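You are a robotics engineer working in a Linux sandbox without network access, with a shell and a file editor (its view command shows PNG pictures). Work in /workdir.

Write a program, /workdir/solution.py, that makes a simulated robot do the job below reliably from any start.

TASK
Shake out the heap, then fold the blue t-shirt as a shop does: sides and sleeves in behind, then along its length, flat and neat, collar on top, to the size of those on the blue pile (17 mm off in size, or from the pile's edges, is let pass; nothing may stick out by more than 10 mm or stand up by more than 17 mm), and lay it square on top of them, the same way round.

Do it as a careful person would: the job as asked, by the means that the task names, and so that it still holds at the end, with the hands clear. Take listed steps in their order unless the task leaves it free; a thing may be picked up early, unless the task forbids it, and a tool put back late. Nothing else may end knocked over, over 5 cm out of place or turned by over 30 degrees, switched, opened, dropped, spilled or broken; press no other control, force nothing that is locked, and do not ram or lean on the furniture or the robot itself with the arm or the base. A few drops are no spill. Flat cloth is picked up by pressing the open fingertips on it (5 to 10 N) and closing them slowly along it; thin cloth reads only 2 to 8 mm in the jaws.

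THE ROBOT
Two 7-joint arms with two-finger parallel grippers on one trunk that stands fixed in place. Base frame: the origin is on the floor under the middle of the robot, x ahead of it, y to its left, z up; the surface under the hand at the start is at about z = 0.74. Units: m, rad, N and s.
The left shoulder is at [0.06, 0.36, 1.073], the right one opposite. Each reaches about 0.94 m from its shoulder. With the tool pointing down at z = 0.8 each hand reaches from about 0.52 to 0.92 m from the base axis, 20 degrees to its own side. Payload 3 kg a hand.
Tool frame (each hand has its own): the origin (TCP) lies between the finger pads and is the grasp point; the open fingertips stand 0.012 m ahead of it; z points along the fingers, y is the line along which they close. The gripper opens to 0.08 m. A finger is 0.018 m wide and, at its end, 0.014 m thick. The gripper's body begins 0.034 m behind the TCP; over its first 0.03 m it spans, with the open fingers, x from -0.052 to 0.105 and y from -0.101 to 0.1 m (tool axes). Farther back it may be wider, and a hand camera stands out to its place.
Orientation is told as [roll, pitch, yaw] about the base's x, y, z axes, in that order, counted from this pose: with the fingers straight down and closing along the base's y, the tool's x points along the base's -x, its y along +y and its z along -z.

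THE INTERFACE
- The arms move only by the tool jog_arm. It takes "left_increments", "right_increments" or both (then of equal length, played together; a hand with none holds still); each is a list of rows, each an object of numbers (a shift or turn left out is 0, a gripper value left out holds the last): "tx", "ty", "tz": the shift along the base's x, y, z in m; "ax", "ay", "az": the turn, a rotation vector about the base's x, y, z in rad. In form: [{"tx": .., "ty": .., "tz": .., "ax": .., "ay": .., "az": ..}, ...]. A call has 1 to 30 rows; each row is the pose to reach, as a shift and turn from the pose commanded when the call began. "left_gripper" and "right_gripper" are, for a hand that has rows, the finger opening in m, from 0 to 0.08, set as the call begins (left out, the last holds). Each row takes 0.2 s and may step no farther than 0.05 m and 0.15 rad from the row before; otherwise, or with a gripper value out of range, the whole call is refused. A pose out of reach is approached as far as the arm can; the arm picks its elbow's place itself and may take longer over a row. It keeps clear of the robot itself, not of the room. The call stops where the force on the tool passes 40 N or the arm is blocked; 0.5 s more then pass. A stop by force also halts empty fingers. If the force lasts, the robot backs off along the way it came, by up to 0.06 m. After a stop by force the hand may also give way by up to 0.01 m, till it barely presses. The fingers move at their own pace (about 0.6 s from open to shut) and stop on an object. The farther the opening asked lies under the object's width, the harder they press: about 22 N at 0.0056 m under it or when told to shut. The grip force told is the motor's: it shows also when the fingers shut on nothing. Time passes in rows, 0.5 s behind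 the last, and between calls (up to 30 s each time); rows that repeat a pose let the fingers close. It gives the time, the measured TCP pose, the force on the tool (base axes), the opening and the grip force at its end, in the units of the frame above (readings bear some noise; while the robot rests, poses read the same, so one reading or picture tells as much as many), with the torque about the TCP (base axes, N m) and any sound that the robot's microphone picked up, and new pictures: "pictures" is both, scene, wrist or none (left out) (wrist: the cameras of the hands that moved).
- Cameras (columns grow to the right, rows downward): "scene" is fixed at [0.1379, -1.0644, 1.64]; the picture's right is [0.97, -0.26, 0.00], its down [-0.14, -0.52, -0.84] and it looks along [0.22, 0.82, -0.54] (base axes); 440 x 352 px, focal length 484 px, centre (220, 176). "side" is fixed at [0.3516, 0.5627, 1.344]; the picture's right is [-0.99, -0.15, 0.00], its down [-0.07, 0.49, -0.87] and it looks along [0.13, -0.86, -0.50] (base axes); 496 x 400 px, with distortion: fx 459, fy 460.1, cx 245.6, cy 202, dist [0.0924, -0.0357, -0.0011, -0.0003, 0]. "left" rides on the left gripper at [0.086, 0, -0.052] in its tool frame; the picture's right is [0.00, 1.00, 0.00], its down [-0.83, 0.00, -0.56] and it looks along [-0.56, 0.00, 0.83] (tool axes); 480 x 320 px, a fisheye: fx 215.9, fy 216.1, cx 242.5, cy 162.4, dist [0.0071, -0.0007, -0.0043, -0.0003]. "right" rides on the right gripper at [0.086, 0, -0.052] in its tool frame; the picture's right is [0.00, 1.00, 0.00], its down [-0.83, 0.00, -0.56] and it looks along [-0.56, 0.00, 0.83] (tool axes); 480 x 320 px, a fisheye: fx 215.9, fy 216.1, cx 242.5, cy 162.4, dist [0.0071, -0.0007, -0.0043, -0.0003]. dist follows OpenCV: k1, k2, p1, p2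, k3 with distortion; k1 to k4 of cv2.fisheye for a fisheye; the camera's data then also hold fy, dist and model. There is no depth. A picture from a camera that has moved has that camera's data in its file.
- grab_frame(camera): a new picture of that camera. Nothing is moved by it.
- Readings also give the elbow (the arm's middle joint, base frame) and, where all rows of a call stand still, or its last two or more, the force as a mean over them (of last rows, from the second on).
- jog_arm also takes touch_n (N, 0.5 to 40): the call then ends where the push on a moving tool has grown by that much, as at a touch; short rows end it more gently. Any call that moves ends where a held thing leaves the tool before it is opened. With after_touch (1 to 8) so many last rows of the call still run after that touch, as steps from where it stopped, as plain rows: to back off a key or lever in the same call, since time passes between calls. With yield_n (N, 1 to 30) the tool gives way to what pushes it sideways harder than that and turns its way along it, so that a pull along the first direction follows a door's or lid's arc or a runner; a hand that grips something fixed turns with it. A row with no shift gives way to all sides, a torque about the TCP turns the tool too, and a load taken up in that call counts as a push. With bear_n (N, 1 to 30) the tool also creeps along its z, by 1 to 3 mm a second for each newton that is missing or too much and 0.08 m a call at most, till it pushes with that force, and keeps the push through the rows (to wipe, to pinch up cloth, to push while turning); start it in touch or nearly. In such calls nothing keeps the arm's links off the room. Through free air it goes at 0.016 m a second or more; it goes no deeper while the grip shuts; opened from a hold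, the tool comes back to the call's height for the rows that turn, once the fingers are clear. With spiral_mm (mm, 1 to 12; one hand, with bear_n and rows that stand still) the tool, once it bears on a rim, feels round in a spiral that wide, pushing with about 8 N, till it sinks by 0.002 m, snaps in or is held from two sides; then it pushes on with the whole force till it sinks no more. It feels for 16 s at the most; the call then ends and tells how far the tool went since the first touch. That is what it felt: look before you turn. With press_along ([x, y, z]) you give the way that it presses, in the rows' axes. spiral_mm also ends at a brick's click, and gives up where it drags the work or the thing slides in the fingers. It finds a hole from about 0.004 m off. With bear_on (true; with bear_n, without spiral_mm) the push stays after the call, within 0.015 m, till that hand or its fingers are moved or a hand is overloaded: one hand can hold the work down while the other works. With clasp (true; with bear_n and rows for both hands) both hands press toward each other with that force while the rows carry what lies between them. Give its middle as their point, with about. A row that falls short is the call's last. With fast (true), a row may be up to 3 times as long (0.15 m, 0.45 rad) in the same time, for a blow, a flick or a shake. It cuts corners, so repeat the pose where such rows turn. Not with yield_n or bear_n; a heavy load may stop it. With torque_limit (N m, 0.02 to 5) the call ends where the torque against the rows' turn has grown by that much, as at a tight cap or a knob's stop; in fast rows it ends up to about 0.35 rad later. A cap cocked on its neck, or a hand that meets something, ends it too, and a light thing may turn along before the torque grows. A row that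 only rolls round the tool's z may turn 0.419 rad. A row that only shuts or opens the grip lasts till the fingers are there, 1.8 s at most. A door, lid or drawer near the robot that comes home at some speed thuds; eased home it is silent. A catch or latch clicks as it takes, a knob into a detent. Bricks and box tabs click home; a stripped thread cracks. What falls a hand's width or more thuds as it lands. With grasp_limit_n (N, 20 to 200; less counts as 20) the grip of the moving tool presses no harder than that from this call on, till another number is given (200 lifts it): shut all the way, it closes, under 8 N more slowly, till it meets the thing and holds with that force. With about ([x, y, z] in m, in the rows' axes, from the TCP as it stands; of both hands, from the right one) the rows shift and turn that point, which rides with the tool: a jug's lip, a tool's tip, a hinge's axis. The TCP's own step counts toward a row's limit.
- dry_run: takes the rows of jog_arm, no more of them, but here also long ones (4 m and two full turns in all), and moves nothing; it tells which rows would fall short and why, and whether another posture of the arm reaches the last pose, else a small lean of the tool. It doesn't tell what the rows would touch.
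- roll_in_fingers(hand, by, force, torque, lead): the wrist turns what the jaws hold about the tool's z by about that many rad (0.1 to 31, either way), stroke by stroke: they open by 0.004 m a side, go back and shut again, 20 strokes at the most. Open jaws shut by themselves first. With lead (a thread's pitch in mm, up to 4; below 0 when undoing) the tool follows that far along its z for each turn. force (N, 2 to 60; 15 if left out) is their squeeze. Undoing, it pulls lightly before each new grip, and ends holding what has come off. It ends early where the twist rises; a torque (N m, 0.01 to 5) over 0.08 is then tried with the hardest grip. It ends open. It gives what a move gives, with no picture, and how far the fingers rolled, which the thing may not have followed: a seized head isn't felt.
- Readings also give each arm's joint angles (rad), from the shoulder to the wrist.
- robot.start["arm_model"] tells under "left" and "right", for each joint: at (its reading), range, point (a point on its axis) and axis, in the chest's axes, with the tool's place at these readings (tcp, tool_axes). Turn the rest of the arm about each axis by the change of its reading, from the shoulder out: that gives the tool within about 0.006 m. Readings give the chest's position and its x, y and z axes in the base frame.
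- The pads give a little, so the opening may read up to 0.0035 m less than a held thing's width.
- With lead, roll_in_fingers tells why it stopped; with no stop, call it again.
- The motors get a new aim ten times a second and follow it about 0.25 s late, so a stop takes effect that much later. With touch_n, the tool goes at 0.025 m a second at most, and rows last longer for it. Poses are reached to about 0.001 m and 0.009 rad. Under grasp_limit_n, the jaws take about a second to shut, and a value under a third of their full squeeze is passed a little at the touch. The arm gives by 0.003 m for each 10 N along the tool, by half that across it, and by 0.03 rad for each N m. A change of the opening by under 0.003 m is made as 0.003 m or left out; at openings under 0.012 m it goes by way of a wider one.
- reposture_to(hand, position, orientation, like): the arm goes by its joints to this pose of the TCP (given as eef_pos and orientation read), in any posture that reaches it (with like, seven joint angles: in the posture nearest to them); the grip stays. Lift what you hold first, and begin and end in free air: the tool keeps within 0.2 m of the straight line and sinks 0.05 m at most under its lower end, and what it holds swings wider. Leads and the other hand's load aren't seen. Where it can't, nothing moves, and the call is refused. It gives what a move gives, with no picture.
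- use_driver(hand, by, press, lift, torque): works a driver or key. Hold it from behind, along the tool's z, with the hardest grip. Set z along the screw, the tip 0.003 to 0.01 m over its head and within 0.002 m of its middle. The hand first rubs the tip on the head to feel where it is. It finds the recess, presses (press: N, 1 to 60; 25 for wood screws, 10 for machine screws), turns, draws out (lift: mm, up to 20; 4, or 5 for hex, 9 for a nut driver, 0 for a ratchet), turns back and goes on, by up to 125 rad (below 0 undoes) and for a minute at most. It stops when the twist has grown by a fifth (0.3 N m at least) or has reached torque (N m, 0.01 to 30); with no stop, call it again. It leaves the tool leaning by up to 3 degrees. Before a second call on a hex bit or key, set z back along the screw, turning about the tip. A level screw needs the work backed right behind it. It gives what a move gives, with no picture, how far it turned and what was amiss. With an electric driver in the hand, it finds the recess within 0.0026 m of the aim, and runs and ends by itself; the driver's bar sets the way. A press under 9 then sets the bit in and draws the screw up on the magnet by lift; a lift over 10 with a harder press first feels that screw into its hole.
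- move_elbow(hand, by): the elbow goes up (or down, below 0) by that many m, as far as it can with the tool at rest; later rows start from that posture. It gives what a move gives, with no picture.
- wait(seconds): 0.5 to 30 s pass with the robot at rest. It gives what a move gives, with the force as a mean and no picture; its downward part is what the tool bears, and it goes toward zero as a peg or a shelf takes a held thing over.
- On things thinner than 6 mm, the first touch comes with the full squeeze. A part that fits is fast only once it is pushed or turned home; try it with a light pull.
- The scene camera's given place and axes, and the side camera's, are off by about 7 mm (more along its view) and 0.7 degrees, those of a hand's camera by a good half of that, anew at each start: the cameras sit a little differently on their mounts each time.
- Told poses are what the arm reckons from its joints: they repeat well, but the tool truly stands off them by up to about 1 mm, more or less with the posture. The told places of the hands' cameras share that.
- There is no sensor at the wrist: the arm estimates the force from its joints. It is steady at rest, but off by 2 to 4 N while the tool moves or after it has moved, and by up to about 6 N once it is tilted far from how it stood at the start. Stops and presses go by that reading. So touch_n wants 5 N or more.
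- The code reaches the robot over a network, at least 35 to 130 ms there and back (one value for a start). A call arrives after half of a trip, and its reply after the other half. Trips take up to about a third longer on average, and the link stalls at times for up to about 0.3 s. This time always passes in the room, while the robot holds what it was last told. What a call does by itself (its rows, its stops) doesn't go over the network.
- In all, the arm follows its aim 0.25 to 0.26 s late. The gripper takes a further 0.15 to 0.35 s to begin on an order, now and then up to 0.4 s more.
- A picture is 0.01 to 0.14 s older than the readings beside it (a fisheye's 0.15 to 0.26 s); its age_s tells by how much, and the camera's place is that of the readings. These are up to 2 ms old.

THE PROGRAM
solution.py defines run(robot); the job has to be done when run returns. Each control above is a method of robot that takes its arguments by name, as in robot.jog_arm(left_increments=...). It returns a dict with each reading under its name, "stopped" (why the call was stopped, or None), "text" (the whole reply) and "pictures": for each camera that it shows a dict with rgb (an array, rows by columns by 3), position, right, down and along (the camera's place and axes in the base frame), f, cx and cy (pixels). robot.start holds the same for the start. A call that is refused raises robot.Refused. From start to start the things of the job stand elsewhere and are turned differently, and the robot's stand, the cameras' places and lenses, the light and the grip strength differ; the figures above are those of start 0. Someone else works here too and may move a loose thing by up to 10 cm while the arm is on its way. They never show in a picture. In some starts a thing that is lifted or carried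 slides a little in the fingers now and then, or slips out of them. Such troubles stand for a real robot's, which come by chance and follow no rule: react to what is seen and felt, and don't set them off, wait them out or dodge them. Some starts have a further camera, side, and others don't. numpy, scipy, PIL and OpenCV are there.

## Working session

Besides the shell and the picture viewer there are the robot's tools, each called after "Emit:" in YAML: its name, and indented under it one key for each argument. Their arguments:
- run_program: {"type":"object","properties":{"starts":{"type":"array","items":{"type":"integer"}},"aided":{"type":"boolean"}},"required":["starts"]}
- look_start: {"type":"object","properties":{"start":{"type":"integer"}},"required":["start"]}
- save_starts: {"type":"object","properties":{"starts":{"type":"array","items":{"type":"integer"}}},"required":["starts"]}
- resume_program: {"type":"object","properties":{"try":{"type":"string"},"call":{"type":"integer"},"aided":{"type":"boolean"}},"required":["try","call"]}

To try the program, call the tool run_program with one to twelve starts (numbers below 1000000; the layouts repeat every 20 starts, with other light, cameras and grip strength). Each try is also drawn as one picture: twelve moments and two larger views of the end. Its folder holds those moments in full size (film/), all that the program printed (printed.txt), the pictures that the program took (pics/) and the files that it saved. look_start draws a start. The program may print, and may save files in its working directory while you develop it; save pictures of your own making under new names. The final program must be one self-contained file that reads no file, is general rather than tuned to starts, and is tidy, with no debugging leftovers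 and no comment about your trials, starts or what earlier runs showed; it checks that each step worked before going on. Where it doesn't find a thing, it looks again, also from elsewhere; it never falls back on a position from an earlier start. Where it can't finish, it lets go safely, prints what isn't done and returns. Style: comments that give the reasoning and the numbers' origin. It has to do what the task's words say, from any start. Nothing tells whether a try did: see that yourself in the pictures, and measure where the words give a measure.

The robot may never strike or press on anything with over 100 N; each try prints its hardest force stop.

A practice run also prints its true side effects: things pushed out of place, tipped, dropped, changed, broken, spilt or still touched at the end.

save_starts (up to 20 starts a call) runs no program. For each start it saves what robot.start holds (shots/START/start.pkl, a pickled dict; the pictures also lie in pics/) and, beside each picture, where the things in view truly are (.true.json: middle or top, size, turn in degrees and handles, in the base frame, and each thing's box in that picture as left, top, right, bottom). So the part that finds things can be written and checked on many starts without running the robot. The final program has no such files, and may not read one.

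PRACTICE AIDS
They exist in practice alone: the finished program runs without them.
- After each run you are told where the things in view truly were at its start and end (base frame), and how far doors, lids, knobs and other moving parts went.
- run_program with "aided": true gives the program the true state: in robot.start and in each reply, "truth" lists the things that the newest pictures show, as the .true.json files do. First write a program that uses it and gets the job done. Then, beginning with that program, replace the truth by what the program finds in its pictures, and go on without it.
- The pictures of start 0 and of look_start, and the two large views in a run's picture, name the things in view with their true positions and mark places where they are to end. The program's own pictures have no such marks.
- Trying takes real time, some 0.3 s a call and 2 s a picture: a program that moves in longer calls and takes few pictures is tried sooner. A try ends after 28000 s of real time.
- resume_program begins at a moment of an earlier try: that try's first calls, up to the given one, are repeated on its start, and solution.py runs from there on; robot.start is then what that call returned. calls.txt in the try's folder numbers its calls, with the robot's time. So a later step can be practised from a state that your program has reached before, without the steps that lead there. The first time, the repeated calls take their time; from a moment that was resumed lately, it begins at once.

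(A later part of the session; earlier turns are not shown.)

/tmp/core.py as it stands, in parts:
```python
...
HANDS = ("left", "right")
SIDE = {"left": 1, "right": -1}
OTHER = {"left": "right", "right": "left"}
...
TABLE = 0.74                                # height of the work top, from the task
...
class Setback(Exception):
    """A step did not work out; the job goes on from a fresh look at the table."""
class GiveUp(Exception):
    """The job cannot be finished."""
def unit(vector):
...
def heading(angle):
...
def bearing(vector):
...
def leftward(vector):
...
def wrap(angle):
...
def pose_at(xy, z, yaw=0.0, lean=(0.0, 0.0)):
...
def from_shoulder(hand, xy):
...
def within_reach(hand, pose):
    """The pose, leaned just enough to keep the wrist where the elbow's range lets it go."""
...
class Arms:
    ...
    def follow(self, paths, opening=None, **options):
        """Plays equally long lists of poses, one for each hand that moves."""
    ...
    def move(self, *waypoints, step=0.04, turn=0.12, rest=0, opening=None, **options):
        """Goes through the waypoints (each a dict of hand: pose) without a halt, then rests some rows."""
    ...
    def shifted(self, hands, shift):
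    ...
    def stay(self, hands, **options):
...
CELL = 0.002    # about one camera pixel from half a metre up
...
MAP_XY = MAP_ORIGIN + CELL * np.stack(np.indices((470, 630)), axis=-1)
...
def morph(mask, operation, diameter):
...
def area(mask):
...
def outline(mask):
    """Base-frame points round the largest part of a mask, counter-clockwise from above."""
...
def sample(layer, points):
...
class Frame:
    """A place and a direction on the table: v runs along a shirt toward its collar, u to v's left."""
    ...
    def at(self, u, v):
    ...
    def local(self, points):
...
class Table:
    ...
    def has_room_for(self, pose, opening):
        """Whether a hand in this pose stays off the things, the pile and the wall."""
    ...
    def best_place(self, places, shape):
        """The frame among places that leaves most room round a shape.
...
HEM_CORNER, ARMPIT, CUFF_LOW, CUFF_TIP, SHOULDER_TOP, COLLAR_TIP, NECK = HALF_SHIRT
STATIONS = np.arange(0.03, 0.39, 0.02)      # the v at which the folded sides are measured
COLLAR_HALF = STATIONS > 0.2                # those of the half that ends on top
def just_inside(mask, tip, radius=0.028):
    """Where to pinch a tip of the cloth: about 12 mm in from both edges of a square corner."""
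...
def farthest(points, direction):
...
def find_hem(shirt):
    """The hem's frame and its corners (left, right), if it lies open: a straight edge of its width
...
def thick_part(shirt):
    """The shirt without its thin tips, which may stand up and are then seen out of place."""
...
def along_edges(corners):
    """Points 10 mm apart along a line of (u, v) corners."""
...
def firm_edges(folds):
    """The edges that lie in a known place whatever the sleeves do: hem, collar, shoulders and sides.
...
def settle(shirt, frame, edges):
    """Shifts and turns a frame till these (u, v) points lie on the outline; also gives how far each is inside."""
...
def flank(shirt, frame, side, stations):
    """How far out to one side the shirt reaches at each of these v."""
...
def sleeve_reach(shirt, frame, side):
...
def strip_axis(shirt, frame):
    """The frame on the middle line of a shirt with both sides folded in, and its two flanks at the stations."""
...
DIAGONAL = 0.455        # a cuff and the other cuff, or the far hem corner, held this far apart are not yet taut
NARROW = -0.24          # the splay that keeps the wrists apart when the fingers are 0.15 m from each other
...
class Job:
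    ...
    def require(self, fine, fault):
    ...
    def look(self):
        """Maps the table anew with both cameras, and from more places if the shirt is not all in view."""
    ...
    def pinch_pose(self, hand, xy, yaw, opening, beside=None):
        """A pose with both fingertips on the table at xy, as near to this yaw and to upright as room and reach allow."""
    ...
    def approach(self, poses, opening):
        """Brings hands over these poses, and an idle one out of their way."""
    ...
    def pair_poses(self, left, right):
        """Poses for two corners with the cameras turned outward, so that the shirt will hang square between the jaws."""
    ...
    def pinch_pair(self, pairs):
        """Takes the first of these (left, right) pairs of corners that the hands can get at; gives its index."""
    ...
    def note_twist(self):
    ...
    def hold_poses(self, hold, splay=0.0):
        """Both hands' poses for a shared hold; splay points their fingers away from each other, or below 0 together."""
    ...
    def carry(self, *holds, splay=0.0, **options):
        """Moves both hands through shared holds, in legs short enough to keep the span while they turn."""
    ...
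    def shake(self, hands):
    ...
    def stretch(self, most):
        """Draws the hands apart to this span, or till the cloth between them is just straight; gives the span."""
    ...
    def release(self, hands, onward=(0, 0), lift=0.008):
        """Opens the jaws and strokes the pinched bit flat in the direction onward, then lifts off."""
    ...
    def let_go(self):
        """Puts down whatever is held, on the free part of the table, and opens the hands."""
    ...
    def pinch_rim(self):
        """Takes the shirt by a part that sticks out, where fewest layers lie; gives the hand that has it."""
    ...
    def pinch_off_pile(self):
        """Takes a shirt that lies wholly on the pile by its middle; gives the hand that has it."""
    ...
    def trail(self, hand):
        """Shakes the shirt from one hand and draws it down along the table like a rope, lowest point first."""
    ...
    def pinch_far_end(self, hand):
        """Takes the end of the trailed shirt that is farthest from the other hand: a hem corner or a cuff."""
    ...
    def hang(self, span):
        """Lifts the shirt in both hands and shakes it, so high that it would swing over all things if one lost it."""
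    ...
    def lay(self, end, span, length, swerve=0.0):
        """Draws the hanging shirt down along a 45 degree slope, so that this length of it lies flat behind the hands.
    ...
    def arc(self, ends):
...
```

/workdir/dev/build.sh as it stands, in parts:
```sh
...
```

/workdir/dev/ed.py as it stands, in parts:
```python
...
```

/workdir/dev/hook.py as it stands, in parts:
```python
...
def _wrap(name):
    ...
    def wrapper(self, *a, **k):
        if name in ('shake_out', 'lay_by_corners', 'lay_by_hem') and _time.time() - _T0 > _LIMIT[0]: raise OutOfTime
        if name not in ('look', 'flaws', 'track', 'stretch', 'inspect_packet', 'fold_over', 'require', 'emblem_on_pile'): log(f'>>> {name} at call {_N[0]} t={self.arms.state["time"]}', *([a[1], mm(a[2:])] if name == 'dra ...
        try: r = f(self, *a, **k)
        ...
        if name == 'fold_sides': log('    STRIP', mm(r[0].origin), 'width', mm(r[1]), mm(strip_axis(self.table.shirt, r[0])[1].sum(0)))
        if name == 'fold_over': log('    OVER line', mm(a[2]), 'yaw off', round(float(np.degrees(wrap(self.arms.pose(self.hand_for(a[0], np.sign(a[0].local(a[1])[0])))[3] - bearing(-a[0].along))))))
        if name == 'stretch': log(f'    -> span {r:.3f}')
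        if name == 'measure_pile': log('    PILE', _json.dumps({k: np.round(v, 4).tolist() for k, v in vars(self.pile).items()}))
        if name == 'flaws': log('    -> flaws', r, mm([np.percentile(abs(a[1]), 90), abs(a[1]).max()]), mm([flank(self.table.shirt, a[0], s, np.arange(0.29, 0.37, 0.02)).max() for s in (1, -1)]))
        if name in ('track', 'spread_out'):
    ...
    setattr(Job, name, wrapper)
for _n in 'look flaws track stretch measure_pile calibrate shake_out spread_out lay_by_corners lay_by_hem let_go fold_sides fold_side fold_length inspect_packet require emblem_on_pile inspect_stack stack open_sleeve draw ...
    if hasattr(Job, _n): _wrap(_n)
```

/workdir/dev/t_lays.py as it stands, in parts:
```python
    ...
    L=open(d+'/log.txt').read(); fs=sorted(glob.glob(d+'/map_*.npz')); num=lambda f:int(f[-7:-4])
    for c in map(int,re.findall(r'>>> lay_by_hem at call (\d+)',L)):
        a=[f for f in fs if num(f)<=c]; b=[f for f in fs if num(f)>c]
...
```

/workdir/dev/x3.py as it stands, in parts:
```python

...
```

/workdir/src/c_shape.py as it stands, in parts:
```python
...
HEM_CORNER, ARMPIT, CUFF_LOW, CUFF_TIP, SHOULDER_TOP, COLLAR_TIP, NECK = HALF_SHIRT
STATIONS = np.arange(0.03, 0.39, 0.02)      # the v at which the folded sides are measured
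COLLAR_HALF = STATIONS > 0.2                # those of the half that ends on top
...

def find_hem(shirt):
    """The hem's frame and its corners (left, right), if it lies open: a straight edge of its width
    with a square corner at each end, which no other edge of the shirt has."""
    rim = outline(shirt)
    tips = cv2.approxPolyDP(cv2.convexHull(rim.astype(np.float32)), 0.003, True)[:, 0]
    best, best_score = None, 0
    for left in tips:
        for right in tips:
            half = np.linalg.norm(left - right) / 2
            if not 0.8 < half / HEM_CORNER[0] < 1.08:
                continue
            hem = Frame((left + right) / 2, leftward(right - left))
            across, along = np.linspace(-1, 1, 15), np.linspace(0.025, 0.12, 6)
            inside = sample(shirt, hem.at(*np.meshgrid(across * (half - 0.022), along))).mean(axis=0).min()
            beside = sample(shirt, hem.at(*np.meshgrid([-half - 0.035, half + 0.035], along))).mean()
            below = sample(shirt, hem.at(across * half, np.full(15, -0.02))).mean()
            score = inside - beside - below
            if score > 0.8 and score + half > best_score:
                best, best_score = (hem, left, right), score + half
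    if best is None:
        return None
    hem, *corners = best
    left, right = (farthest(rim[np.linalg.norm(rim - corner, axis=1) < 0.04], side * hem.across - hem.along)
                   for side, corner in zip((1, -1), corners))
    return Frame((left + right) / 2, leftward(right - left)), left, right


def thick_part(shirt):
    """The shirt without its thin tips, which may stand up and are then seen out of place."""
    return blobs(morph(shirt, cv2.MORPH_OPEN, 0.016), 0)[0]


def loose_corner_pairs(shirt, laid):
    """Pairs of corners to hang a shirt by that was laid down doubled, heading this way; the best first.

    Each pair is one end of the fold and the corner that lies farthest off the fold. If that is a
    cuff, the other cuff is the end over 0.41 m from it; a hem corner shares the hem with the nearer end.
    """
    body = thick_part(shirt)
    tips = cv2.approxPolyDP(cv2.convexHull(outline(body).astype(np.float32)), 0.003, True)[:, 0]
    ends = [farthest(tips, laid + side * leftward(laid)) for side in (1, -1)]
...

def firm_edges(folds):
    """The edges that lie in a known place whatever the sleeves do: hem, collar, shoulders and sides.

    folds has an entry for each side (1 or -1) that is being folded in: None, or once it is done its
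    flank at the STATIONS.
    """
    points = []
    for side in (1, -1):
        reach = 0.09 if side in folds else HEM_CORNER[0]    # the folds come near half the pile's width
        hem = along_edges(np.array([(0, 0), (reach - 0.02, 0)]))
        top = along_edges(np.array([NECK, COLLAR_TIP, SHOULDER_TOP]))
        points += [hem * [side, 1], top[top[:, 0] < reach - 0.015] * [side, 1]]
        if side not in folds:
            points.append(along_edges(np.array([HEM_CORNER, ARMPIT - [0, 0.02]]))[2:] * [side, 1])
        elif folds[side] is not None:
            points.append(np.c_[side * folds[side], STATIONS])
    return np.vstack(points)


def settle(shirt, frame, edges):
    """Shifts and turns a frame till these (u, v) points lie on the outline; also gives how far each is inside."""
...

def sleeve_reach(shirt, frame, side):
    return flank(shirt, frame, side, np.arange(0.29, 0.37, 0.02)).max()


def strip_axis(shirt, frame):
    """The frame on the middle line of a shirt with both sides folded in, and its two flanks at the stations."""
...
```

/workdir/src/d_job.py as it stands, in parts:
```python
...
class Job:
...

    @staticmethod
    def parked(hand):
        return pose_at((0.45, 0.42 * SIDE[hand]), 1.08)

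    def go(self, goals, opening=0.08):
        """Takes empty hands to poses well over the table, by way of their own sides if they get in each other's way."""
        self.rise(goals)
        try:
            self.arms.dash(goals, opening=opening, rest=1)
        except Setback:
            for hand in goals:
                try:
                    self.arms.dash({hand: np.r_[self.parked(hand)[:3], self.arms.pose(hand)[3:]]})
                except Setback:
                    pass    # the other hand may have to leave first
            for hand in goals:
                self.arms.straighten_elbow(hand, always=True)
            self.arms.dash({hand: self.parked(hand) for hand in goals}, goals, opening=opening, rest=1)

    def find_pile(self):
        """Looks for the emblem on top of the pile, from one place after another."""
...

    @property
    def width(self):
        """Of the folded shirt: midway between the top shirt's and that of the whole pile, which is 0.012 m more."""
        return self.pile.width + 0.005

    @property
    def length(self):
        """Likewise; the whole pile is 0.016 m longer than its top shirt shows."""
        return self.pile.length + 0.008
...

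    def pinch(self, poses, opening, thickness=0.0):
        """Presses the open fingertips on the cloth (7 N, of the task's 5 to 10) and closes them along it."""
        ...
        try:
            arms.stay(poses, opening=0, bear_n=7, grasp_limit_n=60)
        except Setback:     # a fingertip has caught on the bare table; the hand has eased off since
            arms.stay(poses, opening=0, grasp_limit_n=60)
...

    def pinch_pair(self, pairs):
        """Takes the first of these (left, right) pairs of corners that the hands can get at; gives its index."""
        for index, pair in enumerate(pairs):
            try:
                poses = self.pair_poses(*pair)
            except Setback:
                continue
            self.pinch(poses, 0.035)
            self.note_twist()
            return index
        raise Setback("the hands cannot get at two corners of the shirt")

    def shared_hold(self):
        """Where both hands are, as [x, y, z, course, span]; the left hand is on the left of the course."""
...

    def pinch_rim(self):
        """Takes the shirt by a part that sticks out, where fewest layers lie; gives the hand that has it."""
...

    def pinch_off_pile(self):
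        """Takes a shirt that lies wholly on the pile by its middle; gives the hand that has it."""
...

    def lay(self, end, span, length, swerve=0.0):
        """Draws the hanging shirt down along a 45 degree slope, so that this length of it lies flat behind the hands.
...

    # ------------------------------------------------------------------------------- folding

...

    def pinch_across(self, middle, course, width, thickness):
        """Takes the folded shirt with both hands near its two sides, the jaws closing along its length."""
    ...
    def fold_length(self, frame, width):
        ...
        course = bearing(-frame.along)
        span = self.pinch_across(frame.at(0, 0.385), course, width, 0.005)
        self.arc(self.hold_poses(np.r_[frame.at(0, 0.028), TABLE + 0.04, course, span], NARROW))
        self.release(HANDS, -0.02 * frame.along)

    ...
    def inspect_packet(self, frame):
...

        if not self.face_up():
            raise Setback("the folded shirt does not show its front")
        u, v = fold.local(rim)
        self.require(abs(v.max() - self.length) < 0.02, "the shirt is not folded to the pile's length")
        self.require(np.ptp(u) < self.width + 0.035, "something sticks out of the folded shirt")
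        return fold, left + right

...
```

```bash
cd /workdir; rm -rf /tmp/src_028; cp -r src /tmp/src_028; python3 - <<'E'
import sys; sys.path.insert(0,'dev')
from ed import *
# ---------------- shape
sub(C,"STATIONS = np.arange(0.03, 0.39, 0.02) ","STATIONS = np.arange(0.05, 0.39, 0.02) ")
between(C,"def find_hem(shirt):","def thick_part",'''def find_hem(shirt):
    """The hem's frame, if the shirt lies open: it is the one straight edge of its width with a
    square corner at each end."""
    if area(shirt) < 0.097:     # open, the shirt covers 0.1 to 0.14 m^2, doubled 0.06 to 0.09
        return None
    rim = outline(shirt)
    tips = cv2.approxPolyDP(cv2.convexHull(rim.astype(np.float32)), 0.003, True)[:, 0]
    best, best_score = None, 0
    for left, right in itertools.permutations(tips, 2):
        half = np.linalg.norm(left - right) / 2
        if not 0.8 < half / HEM_CORNER[0] < 1.08:
            continue
        hem = Frame((left + right) / 2, leftward(right - left))
        across, along = np.linspace(-1, 1, 15), np.linspace(0.025, 0.12, 6)
        inside = sample(shirt, hem.at(*np.meshgrid(across * (half - 0.022), along))).mean(axis=0).min()
        beside = sample(shirt, hem.at(*np.meshgrid([-half - 0.035, half + 0.035], along))).mean()
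        below = sample(shirt, hem.at(across * half, np.full(15, -0.02))).mean()
        score = inside - beside - below
        if score > 0.8 and score + half > best_score:
            best, best_score = hem, score + half
    if best is None:
        return None
    left, right = (hem_corner(shirt, best, side) for side in (1, -1))
    return Frame((left + right) / 2, leftward(right - left))


def hem_corner(shirt, frame, side):
    return farthest(outline(shirt), side * frame.across - frame.along)


def cuff_tip(shirt, frame, side):
    rim = outline(shirt)
    return rim[np.argmax(rim @ (side * frame.across + 0.3 * frame.along) + (frame.local(rim)[1] > 0.25))]


def shows_front(shirt, white, hem):
    """Whether an open shirt lies face up, as far as can be told.

    Laid down by the cuffs, it has its collar part turned over. Face up, that may hide all of the
    print; face down, it brings a sliver of the emblem into view along its fold.
    """
    end = np.percentile(hem.local(MAP_XY[shirt])[1], 99.5)
    v = hem.local(MAP_XY[white & morph(shirt, cv2.MORPH_ERODE, 0.008)])[1]
    return np.sum(v < end - 0.04) * CELL ** 2 > 0.0003 or (end < 0.35 and len(v) * CELL ** 2 < 0.0001)


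''')
sub(C,'''def loose_corner_pairs(''','''def rim_tips(shirt):
    """(hand, tip) all round a heap; first those that stick out most, where fewest layers lie."""
    shirt = thick_part(shirt)
    centre, rim = MAP_XY[shirt].mean(axis=0), outline(shirt)
    tips = [farthest(rim, heading(angle)) for angle in np.radians(np.arange(0, 360, 20))]
    tips.sort(key=lambda tip: area(shirt & (np.linalg.norm(MAP_XY - tip, axis=-1) < 0.05)))
    return [("left" if tip[1] > centre[1] else "right", tip) for tip in tips]


def sided_tips(shirt, hem, face_up):
    """(hand, tip) for the hem corners and then the cuffs of an open shirt, the nearer first.

    Each side goes to the hand that will have it when the shirt lies ready to be folded: face down,
    with its collar toward the robot.
    """
    shirt, face = thick_part(shirt), 1 if face_up else -1
    return [choice for tip_of in (hem_corner, cuff_tip)
            for choice in sorted(((hand, tip_of(shirt, hem, face * SIDE[hand])) for hand in HANDS),
                                 key=lambda choice: np.linalg.norm(from_shoulder(*choice)))]


def loose_corner_pairs(''')
between(C,"def firm_edges(folds):","def settle",'''def firm_edges(folds):
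    """The edges that lie in a known place even if sleeves or hem curl: collar, shoulders and sides.

    folds has an entry for each side (1 or -1) that is being folded in: None, or once it is done its
    flank at the STATIONS.
    """
    points = []
    for side in (1, -1):
        top = along_edges(np.array([NECK, COLLAR_TIP, SHOULDER_TOP]))
        points.append(top[top[:, 0] < (0.072 if side in folds else 1)] * [side, 1])    # short of the fold
        if side not in folds:
            points.append(along_edges(np.array([HEM_CORNER + [0, 0.045], ARMPIT - [0, 0.02]])) * [side, 1])
        elif folds[side] is not None:
            points.append(np.c_[side * folds[side], STATIONS])
    return np.vstack(points)


''')
sub(C,'''def sleeve_reach(shirt, frame, side):
    return flank(shirt, frame, side, np.arange(0.29, 0.37, 0.02)).max()


''','')
# ---------------- job
between(D,"    def pinch_pair(self, pairs):","    def shared_hold",'''    def pinch_pair(self, pairs):
        """Takes the first of these (left, right) pairs of corners that the hands can get at; False if there is none."""
        for pair in pairs:
            try:
                poses = self.pair_poses(*pair)
            except Setback:
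                continue
            self.pinch(poses, 0.035)
            self.note_twist()
            return True
        return False

''')
between(D,"    def pinch_rim(self):","    def pinch_off_pile",'''    def pinch_tip(self, choices):
        """Takes the first of these (hand, tip of the shirt) that there is room for; gives that hand."""
        shirt = thick_part(self.table.shirt)
        centre = MAP_XY[shirt].mean(axis=0)
        for hand, tip in sorted(choices, key=lambda choice: sum(np.linalg.norm(choice[1] - place) < 0.04
                                                                for place in self.missed)):
            try:
                pose = self.pinch_pose(hand, just_inside(shirt, tip), bearing(centre - tip), 0.045)
            except Setback:
                continue
            self.missed.append(tip)
            self.pinch({hand: pose}, 0.045)
            self.missed.pop()
            return hand
        raise Setback("no edge of the shirt can be reached")

''')
between(D,"    def lay(self, end, span, length","    # ------------------------------------------------------------------------------- folding",'''    def lay(self, end, span, length):
        """Draws the hanging shirt down along a 45 degree slope, so that this length of it lies flat behind the hands.

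        The hands finish at the frame end, heading along it. The last 0.04 m are level, which pulls
        out any slack. Low as they then are, the hands may have to splay to keep their cameras over
        other things; past 0.3 rad the wrists would meet.
        """
        course = bearing(end.along)
        for height, splay in itertools.product((0.022, 0.032, 0.045, 0.065), (0, 0.15, 0.3)):
            holds = [np.r_[end.at(0, v), TABLE + height, course, span] for v in (-0.04, 0)]
            if all(self.table.has_room_for(within_reach(hand, pose), 0.03)
                   for hold in holds for hand, pose in self.hold_poses(hold, splay).items()):
                break
        self.carry(np.r_[end.at(0, height - length - 0.04), TABLE + length, course, span], splay=splay, rest=2)
        self.carry(*holds, splay=splay, step=0.03)
        self.release(HANDS, 0.02 * end.along, lift=0.004)
        self.laid = end.along

    def shake_out(self, corners=()):
        """From any tangle to the shirt laid out double along its diagonal.

        The lowest point of a hanging shirt is a hem corner or a cuff, and hung from that, the
        lowest is the cuff or corner opposite. Where corners are known, as (hand, tip), it begins
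        with one; each side of the shirt then stays with its hand from here to the folding site.
        """
        shirt = self.table.shirt
        hand = self.pinch_off_pile() if shirt is None else self.pinch_tip([*corners, *rim_tips(shirt)])
        for turn in range(1 if corners else 0, 5):
            self.trail(hand)
            self.covered = False
            hand = OTHER[hand]
            self.pinch_far_end(hand)
            self.note_twist()
            if turn > 0:
                self.hang(0.33)
                span = self.stretch(DIAGONAL)
                if span > 0.4 or turn == 4:     # no nearer pair of corners spans that much
                    break
            self.arms.stay([OTHER[hand]], opening=0.06)
            self.arms.move(self.arms.shifted([OTHER[hand]], (0, -0.05 * SIDE[hand], 0.05)))
        self.shake(HANDS)
        # Either end may be the cuff; the other cuff then lies 0.31 m behind the line, off its middle.
        shape = [(side * u, v, room) for side in (1, -1)
                 for u, v, room in ((0.25, 0, 0.06), (0.11, -0.31, 0.07), (0.2, -0.15, 0))]
        places = [Frame((self.table.edge + x, self.middle + y), heading(course))
                  for course in (0, 0.2, -0.2, 0.4, -0.4, 0.55, -0.55) for x in (0.36, 0.38, 0.4, 0.34)
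                  for y in np.arange(-0.08, 0.08, 0.01)]
        self.lay(self.table.best_place(places, shape), span, 0.31)

    def lay_by_corners(self):
        """Hangs the doubled shirt by two neighbouring corners, which opens it, and lays it down again."""
        pairs = loose_corner_pairs(self.table.shirt, self.laid)
        if not self.pinch_pair([ordered for pair in pairs for ordered in (pair, pair[::-1])]):
            return False
        self.hang(0.40)
        span = self.stretch(DIAGONAL)
        # By the hem or by one side it hangs at full length, by the cuffs only as far as they are from the hem.
        self.lay(Frame((min(self.table.edge + 0.43, 0.72), self.middle), (1, 0)), span, 0.34 if span > 0.4 else 0.38)
        return True

    def turn_over(self, hem):
        """Hangs a shirt that lies face up by its hem corners and lays it face down on the folding site.

        As it is lifted, its sleeves droop toward its back. So they end on top if they curl, where
        they can be swept open; without the turn they would end underneath, out of reach.
        """
        shirt = self.table.shirt
        if not self.pinch_pair([[just_inside(shirt, hem_corner(shirt, hem, side)) for side in (1, -1)]]):
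            return False
        self.hang(0.29)
        span = self.stretch(0.302)      # the hem's width, less what lies beyond the fingers
        self.lay(Frame(self.site().origin - [0.015, 0], (1, 0)), span, 0.41)
        return True

    @staticmethod
    def hand_for(frame, side):
        return "left" if side * frame.across[1] > 0 else "right"

    def open_sleeve(self, frame, side):
        """Sweeps outward just over a sleeve, which unrolls its end if that has curled over onto it."""
        hand, start = self.hand_for(frame, side), frame.at(side * 0.12, 0.325)
        course = unit(side * frame.across - 0.45 * frame.along)     # square to the line that a sleeve curls along
        for length in (0.11, 0.09, 0.07):
            try:    # the room is checked 0.015 m farther out, for the cloth that the fingers push along
                pose = self.pinch_pose(hand, start + (length + 0.015) * course, bearing(-course), 0.025)
            except Setback:
                continue
            begin, end = (np.r_[start + run * course, pose[2] + 0.008, pose[3:]] for run in (0, length))
            self.approach({hand: begin}, 0.025)
            self.arms.move({hand: begin})
            self.arms.move({hand: end}, {hand: end + [0, 0, 0.04, 0, 0, 0]}, step=0.015)
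            return

    def flat_frame(self, frame):
        """The frame of the open shirt, if its body lies flat on the folding site."""
        frame, misfit = settle(self.table.shirt, frame, firm_edges({}))
        site = self.site()
        on_site = np.linalg.norm(frame.at(0, 0.2) - site.at(0, 0.2)) < 0.05 and frame.along @ site.along > 0.97
        flat = np.percentile(np.abs(misfit), 90) < 0.008 and np.abs(misfit).max() < 0.02
        return frame if on_site and flat else None

    def make_ready(self, frame):
        """Opens the sleeves of a shirt that lies face down; gives its frame if it can then be folded as it lies."""
        # A tip that stays turned in by up to 0.03 m is no thicker than the pinch leaves it anyway.
        for sweeps_left, turned_in in ((2, 0.012), (1, 0.028), (0, 0.028)):
            frame = self.flat_frame(frame)
            if frame is None:
                break
            curled = [side for side in (1, -1)
                      if abs(frame.local(cuff_tip(self.table.shirt, frame, side))[0]) < CUFF_TIP[0] - turned_in]
            if not curled:
                return frame
            if sweeps_left:
                for side in curled:
                    self.open_sleeve(frame, side)
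                self.look()
        return None

    def spread_out(self):
        """Works on the shirt till it lies open and face down on the folding site; gives its frame there."""
        lays_left, setbacks = 0, 0
        for _ in range(20):
            try:
                self.look()
                self.middle = self.site().origin[1]
                shirt = self.table.shirt
                hem = None if shirt is None else find_hem(shirt)
                face_up = hem and shows_front(shirt, self.table.white, hem)
                frame = self.make_ready(hem) if hem and not face_up else None
                if frame:
                    return frame
                # A doubled shirt covers 0.06 m^2 at least, a heap less than half of that.
                doubled = lays_left > 0 and not hem and area(shirt) > 0.05
                if setbacks < 2 and (face_up and self.turn_over(hem) or doubled and self.lay_by_corners()):
                    lays_left -= 1
                else:
                    self.shake_out(sided_tips(self.table.shirt, hem, face_up) if hem else ())
                    lays_left = 3
                setbacks = 0
            except Setback:
                setbacks += 1
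                self.let_go()
        raise GiveUp("the shirt could not be spread out")

''')
between(D,'''    @staticmethod
    def hand_for(frame, side):
        return "left" if side * frame.across[1] > 0 else "right"

    def open_sleeve(self, frame, side):
        """Sweeps outward just over a sleeve, which unrolls its end if that has curled over onto it."""
        hand, start = self.hand_for(frame, side), frame.at(side * 0.12, 0.325)
        course = unit(side * frame.across - 0.45 * frame.along)     # square to the line that a sleeve curls along
        for length in (0.11, 0.09, 0.07):
            try:    # the room is checked 0.015 m farther out, for the cloth that the fingers push along
                pose = self.pinch_pose(hand, start + (length + 0.015) * course, bearing(-course), 0.025)
            except Setback:
                continue
            begin, end = (np.r_[start + run * course, pose[2] + 0.008, pose[3:]] for run in (0, length))
            self.approach({hand: begin}, 0.025)
            self.arms.move({hand: begin})
            self.arms.move({hand: end}, {hand: end + [0, 0, 0.04, 0, 0, 0]}, step=0.015)
            return

    def fold_over(''',"    def pinch_across",'''    def square_pinch(self, frame, side, place):
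        """A pose at place that closes square to the side folds, within 37 degrees; None if there is no room for one.

        A ridge that is pinched up across the fold would be too stiff to turn over.
        """
        yaw = bearing(-frame.along)
        with suppress(Setback):
            pose = self.pinch_pose(self.hand_for(frame, side), place, yaw, 0.03)
            return pose if abs(np.sin(pose[3] - yaw)) < 0.6 else None

    def push_in(self, frame, side):
        """Slides a sleeve inward under the fingertips if a hand has no room at its cuff; False if it has."""
        shirt, hand, inward = self.table.shirt, self.hand_for(frame, side), -side * frame.across
        tip = cuff_tip(shirt, frame, side)
        for way in np.arange(0, 0.065, 0.008):
            if self.square_pinch(frame, side, just_inside(shirt, tip) + way * inward) is not None:
                break
        if way == 0:
            return False
        pose = self.pinch_pose(hand, just_inside(shirt, tip, 0.08), bearing(-inward), 0.025)
        self.press({hand: pose}, 0.025, force=5)
        self.arms.move(self.arms.shifted([hand], np.r_[(way + 0.008) * inward, 0]), step=0.015, rest=1, bear_n=5)
        self.arms.move(self.arms.shifted([hand], (0, 0, 0.07)))
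        return True

    def fold_over(self, frame, tip, home, line, height):
        """Takes a tip of the cloth, which lay at home (u, v) when flat, to its mirror image in the line at u = line.

        It is also pulled 0.012 m toward the collar, which keeps the side seam taut and so the fold straight.
        """
        side = np.sign(home[0])
        hand = self.hand_for(frame, side)
        for radius in np.arange(0.028, 0.125, 0.012):   # farther in, if there is no room at the tip
            pose = self.square_pinch(frame, side, just_inside(self.table.shirt, tip, radius))
            if pose is not None:
                break
        else:
            raise Setback("no room for a hand at the shirt's side")
        self.pinch({hand: pose}, 0.03)
        u, v = frame.local(frame.at(*home) + pose[:2] - tip)
        self.arc({hand: pose_at(frame.at(2 * side * line - u, v + 0.012), TABLE + height, pose[3])})
        self.release([hand], -0.015 * side * frame.across)

    def fold_side(self, frame, side, folds):
        """Folds in one side, by its hem corner and then by its sleeve; gives the shirt's frame after that.

        The pinch takes up cloth, which brings the fold 0.012 m inside the line that the hand is
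        mirrored in, and 0.02 m at the hem. That is left a little narrower, to hide under the collar half.
        """
        goal, height = self.strip_width / 2, 0.033
        if folds:   # the second fold makes up for what the first has missed by, and ends on top of its sleeve
            goal -= np.clip(np.median(folds[-side][COLLAR_HALF]) - goal, -0.01, 0.01)
            height += 0.006
        folds[side] = None
        corner, cuff = hem_corner(self.table.shirt, frame, side), frame.local(cuff_tip(self.table.shirt, frame, side))
        self.fold_over(frame, corner, frame.local(corner), goal + 0.011, 0.028)
        frame = self.track(frame, folds)
        if self.push_in(frame, side):
            frame = self.track(frame, folds)
        self.fold_over(frame, cuff_tip(self.table.shirt, frame, side), cuff, goal + 0.012, height)
        frame = self.track(frame, folds)
        folds[side] = flank(self.table.shirt, frame, side, STATIONS)
        return frame

    def fold_sides(self, frame):
        """Folds both sides onto the back; gives the frame of the strip's middle line, and its width."""
        folds = {}
        for side in (1, -1):
            frame = self.fold_side(frame, side, folds)
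        axis, flanks = strip_axis(self.table.shirt, frame)
        width = np.median(flanks.sum(axis=0)[COLLAR_HALF])
        self.require(abs(width - self.strip_width) < 0.014, "the shirt is not folded to the pile's width")
        self.require(flanks.max() < width / 2 + 0.012, "a side of the shirt is not folded straight")
        return axis, width

''')
between(D,"    def pinch(self, poses, opening, thickness=0.0):","        try:\n            arms.stay(poses, opening=0, bear_n",'''    def press(self, poses, opening, thickness=0.0, force=7):
        """Presses the open fingertips on cloth of this thickness; 7 N is midway in the task's 5 to 10."""
        self.approach(poses, opening)
        self.arms.move({hand: pose + [0, 0, thickness + 0.007, 0, 0, 0] for hand, pose in poses.items()})
        self.arms.follow({hand: [self.arms.pose(hand)] * 4 for hand in poses}, bear_n=force)

    def pinch(self, poses, opening, thickness=0.0):
        """Picks up flat cloth by closing the pressed fingertips along it."""
        arms = self.arms
        self.press(poses, opening, thickness)
''')
sub(D,'''    @property
    def length(self):''','''    @property
    def strip_width(self):
        """With only its sides folded in; their rounded edges then flatten and spread by 0.007 m."""
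        return self.width - 0.007

    @property
    def length(self):''')
sub(D,'''        """Likewise; the whole pile is 0.016 m longer than its top shirt shows."""''','''        """Of the folded shirt; the whole pile is 0.016 m longer than its top shirt shows."""''')
sub(D,'''        span = self.pinch_across(frame.at(0, 0.385), course, width, 0.005)
        self.arc(self.hold_poses(np.r_[frame.at(0, 0.028), TABLE + 0.04, course, span], NARROW))
''','''        span = self.pinch_across(frame.at(0, SHOULDER_TOP[1]), course, width, 0.005)
        line = COLLAR_TIP[1] - self.length + 0.005      # the fold comes 0.01 m nearer the hem, and takes up 0.005 m
        self.arc(self.hold_poses(np.r_[frame.at(0, 2 * line - SHOULDER_TOP[1]), TABLE + 0.04, course, span], NARROW))
''')
sub(D,'''        if not self.face_up():
            raise Setback("the folded shirt does not show its front")
        u, v = fold.local(rim)
        self.require(abs(v.max() - self.length) < 0.02, "the shirt is not folded to the pile's length")
        self.require(np.ptp(u) < self.width + 0.035, "something sticks out of the folded shirt")
''','''        if area(self.table.white & self.table.shirt) < 0.002:   # a third of the emblem
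            raise Setback("the folded shirt does not show its front")
        # The collar lies rumpled till the shirt has hung once more, so the length is taken from where the fold is.
        self.require(abs(COLLAR_TIP[1] - 0.005 - offset - self.length) < 0.015, "the shirt is not folded to the pile's length")
        self.require(np.ptp(fold.local(rim)[0]) < self.width + 0.035, "something sticks out of the folded shirt")
''')
# ---------------- hook
s=open(H).read()
s=s.replace("'lay_by_hem')","'turn_over')").replace("lay_by_hem","turn_over").replace(" flaws "," flat_frame ").replace("'flaws', 'track'","'flat_frame', 'track'").replace(" draw_in fold_over"," push_in fold_over")
s=s.replace(""", *([a[1], mm(a[2:])] if name == 'draw_in' else []))""",""", *(['sided'] if name == 'shake_out' and a and a[0] else [a[1]] if name in ('open_sleeve', 'push_in') else []))""")
i=s.index("        if name == 'fold_over': log"); j=s.index("\n",i)
s=s[:i]+"        if name == 'fold_over': log('    OVER tip', mm(a[0].local(a[1])), 'home', mm(a[2]), 'line', mm(a[3]), 'end', mm(a[0].local(self.arms.pose(self.hand_for(a[0], np.sign(a[2][0])))[:2])), 'yaw off', round(float(np.degrees(wrap(self.arms.pose(self.hand_for(a[0], np.sign(a[2][0])))[3] - bearing(-a[0].along))))))"+s[j:]
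i=s.index("        if name == 'flaws': log"); j=s.index("\n",i)
s=s[:i]+"""        if name == 'flat_frame':
            fr, mis = settle(self.table.shirt, a[0], firm_edges({})); log('    -> flat' if r else '    -> notflat', round(np.degrees(wrap(bearing(fr.along) - np.pi))), mm([np.percentile(abs(mis), 90), abs(mis).max()]), mm([abs(fr.local(cuff_tip(self.table.shirt, fr, s))[0]) for s in (1, -1)]), 'hem', mm([fr.local(hem_corner(self.table.shirt, fr, s))[1] for s in (1, -1)]))
        if name in ('turn_over', 'lay_by_corners') and not r: log('    -> no pair')"""+s[j:]
s+='''_shows = shows_front
def shows_front(shirt, white, hem):
    r = _shows(shirt, white, hem); log('    -> ' + ('U' if r else 'D'), round(np.degrees(bearing(hem.along)))); return r
'''
open(H,'w').write(s)
E
dev/build.sh dev/x3.py; cat dev/fake.py
```

```text
"""A kinematic stand-in for the robot, with a drawn table, to catch crashes before a real run."""
import sys, os, pickle, copy; sys.path[:0] = ['/workdir', '/workdir/dev']; os.makedirs('/tmp/fake', exist_ok=True); os.chdir('/tmp/fake')
import numpy as np, cv2, solution as S
from scipy.spatial.transform import Rotation as Rot
ST = pickle.load(open('/workdir/shots/0/start.pkl', 'rb'))
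BLUE, WOOD, WHITE = (55, 90, 160), (200, 150, 90), (230, 228, 220)
def inpoly(P, poly):
    m = S.polygon_mask(poly); return S.sample(m, P)
class Fake:
    class Refused(Exception): pass
    def __init__(s, shapes):
        s.start = copy.deepcopy(ST); s.st = {k: v for k, v in s.start.items() if k != 'pictures'}; s.shapes = shapes; s.k = 0; s.stopped = None
        for h in S.HANDS: s.st[h + '_joint angles'] = [0] * 7
    def R(s, h): return Rot.from_euler('xyz', s.st[h + '_orientation']).as_matrix() @ S.FINGERS_DOWN
    def out(s, **k): return {**copy.deepcopy(s.st), 'stopped': None, 'text': '', **k}
    def jog_arm(s, **a):
        held = all(0.001 < s.st[h + '_width'] < 0.02 for h in S.HANDS); anyheld = any(0.001 < s.st[h + '_width'] < 0.02 for h in S.HANDS)
        for h in S.HANDS:
            rows = a.get(h + '_increments')
            if not rows: continue
            assert len(rows) <= 30
            last = np.zeros(6); k = 3 if a.get('fast') else 1
            for r in rows:
                v = np.array([r[c] for c in ('tx', 'ty', 'tz', 'ax', 'ay', 'az')])
                assert np.linalg.norm(v[:3] - last[:3]) <= 0.05 * k + 1e-6, ('long', v, last)
                assert (Rot.from_rotvec(v[3:]) * Rot.from_rotvec(last[3:]).inv()).magnitude() <= 0.15 * k + 1e-6, ('turn', v, last)
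                last = v
            if 'touch_n' in a: last = last * 0.7
            R = Rot.from_rotvec(last[3:]).as_matrix() @ s.R(h)
            s.st[h + '_eef_pos'] = (np.array(s.st[h + '_eef_pos']) + last[:3]).tolist(); s.st[h + '_orientation'] = Rot.from_matrix(R @ S.FINGERS_DOWN).as_euler('xyz').tolist()
            if h + '_gripper' in a: s.st[h + '_width'] = max(a[h + '_gripper'], 0.004)
        if anyheld and not any(0.001 < s.st[h + '_width'] < 0.02 for h in S.HANDS): s.k += 1
        s.st['time'] = round(s.st['time'] + 0.2 * len(rows or a.get('left_increments')) + 0.5, 1)
        return s.out(stopped='touch' if 'touch_n' in a else None)
    def reposture_to(s, **a): return s.out()
    def wait(s, **a): return s.out()
    def grab_frame(s, camera):
        p = dict(ST['pictures'][camera]); R = s.R(camera); p['position'] = np.array(s.st[camera + '_eef_pos']) + R @ S.CAMERA_ON_HAND
        c, n = np.cos(S.CAMERA_SLANT), np.sin(S.CAMERA_SLANT)
        p['right'], p['down'], p['along'] = R[:, 1], R @ [-c, 0, -n], R @ [-n, 0, c]
        u, v = np.meshgrid((np.arange(480) - p['cx']) / p['f'], (np.arange(320) - p['cy']) / p['fy']); t = np.hypot(u, v) + 1e-9
        d = (np.sin(t) / t)[..., None] * (u[..., None] * p['right'] + v[..., None] * p['down']) + np.cos(t)[..., None] * p['along']
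        def hit(z): return p['position'][:2] + d[..., :2] * ((z - p['position'][2]) / np.minimum(d[..., 2:], -1e-3))
        P = hit(0.74); im = np.full((320, 480, 3), 150, np.uint8); im[(P[..., 0] > 0.255) & (P[..., 0] < 0.895) & (P[..., 1] > -0.52)] = WOOD
        im[(P[..., 0] > 0.3) & (P[..., 0] < 0.7) & (P[..., 1] > 0.345)] = (30, 130, 120); im[(P[..., 0] > 0.64) & (P[..., 0] < 0.87) & (P[..., 1] < -0.22)] = WHITE
        polys, ball = s.shapes[min(s.k, len(s.shapes) - 1)]
        for q in polys: im[inpoly(P, q)] = BLUE
        if ball is not None: im[np.linalg.norm(P - ball, axis=-1) < 0.046] = WHITE
        P = hit(0.777); F = S.Frame((0.44, -0.33), S.heading(0.2)); u, v = F.local(P)
        im[(abs(u) < 0.088) & (abs(v) < 0.107)] = BLUE; im[np.hypot(u, v + 0.033) < 0.046] = WHITE; im[(abs(u) < 0.055) & (abs(v + 0.095) < 0.006)] = WHITE
        p['rgb'] = cv2.GaussianBlur(im, (0, 0), 0.7); return s.out(pictures={camera: p})
def flat(o, a, up):
    F = S.Frame(o, S.heading(a)); return [F.at(*S.SHIRT.T)], (F.at(0, 0.3) if up else None)
if __name__ == '__main__':
    heap = ([np.array([[0.35, -0.15], [0.5, -0.15], [0.53, 0], [0.4, 0.05]])], None)
    diag = ([np.array([[0.64, -0.19], [0.33, -0.04], [0.38, 0.17], [0.53, 0.27], [0.64, 0.31]])], None)
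    X = flat((0.72, 0.05), np.pi, False); F = S.Frame((0.72, 0.05), (-1, 0))
    def cut(lo, hi, v0=0): return [F.at(np.clip(S.SHIRT[:, 0], lo, hi), np.maximum(S.SHIRT[:, 1], v0))], None
    pack = ([F.at(np.array([-0.09, 0.09, 0.09, -0.09]), np.array([0, 0, 0.205, 0.205]))], F.at(0, 0.11))
    shapes = [heap, diag, flat((0.35, 0.05), 0, False), flat((0.525, -0.04), np.pi / 2, False), X, X, cut(-1, 0.09), cut(-1, 0.09), cut(-0.09, 0.09), pack, ([], None)]
    S.run(Fake(shapes)); os.system("grep -E '^(>>>|!!!|===|VIEW|    [-A-Z])' /tmp/fake/log.txt | cut -c1-200; grep '^\\[' /tmp/fake/log.txt | tail -2")
```

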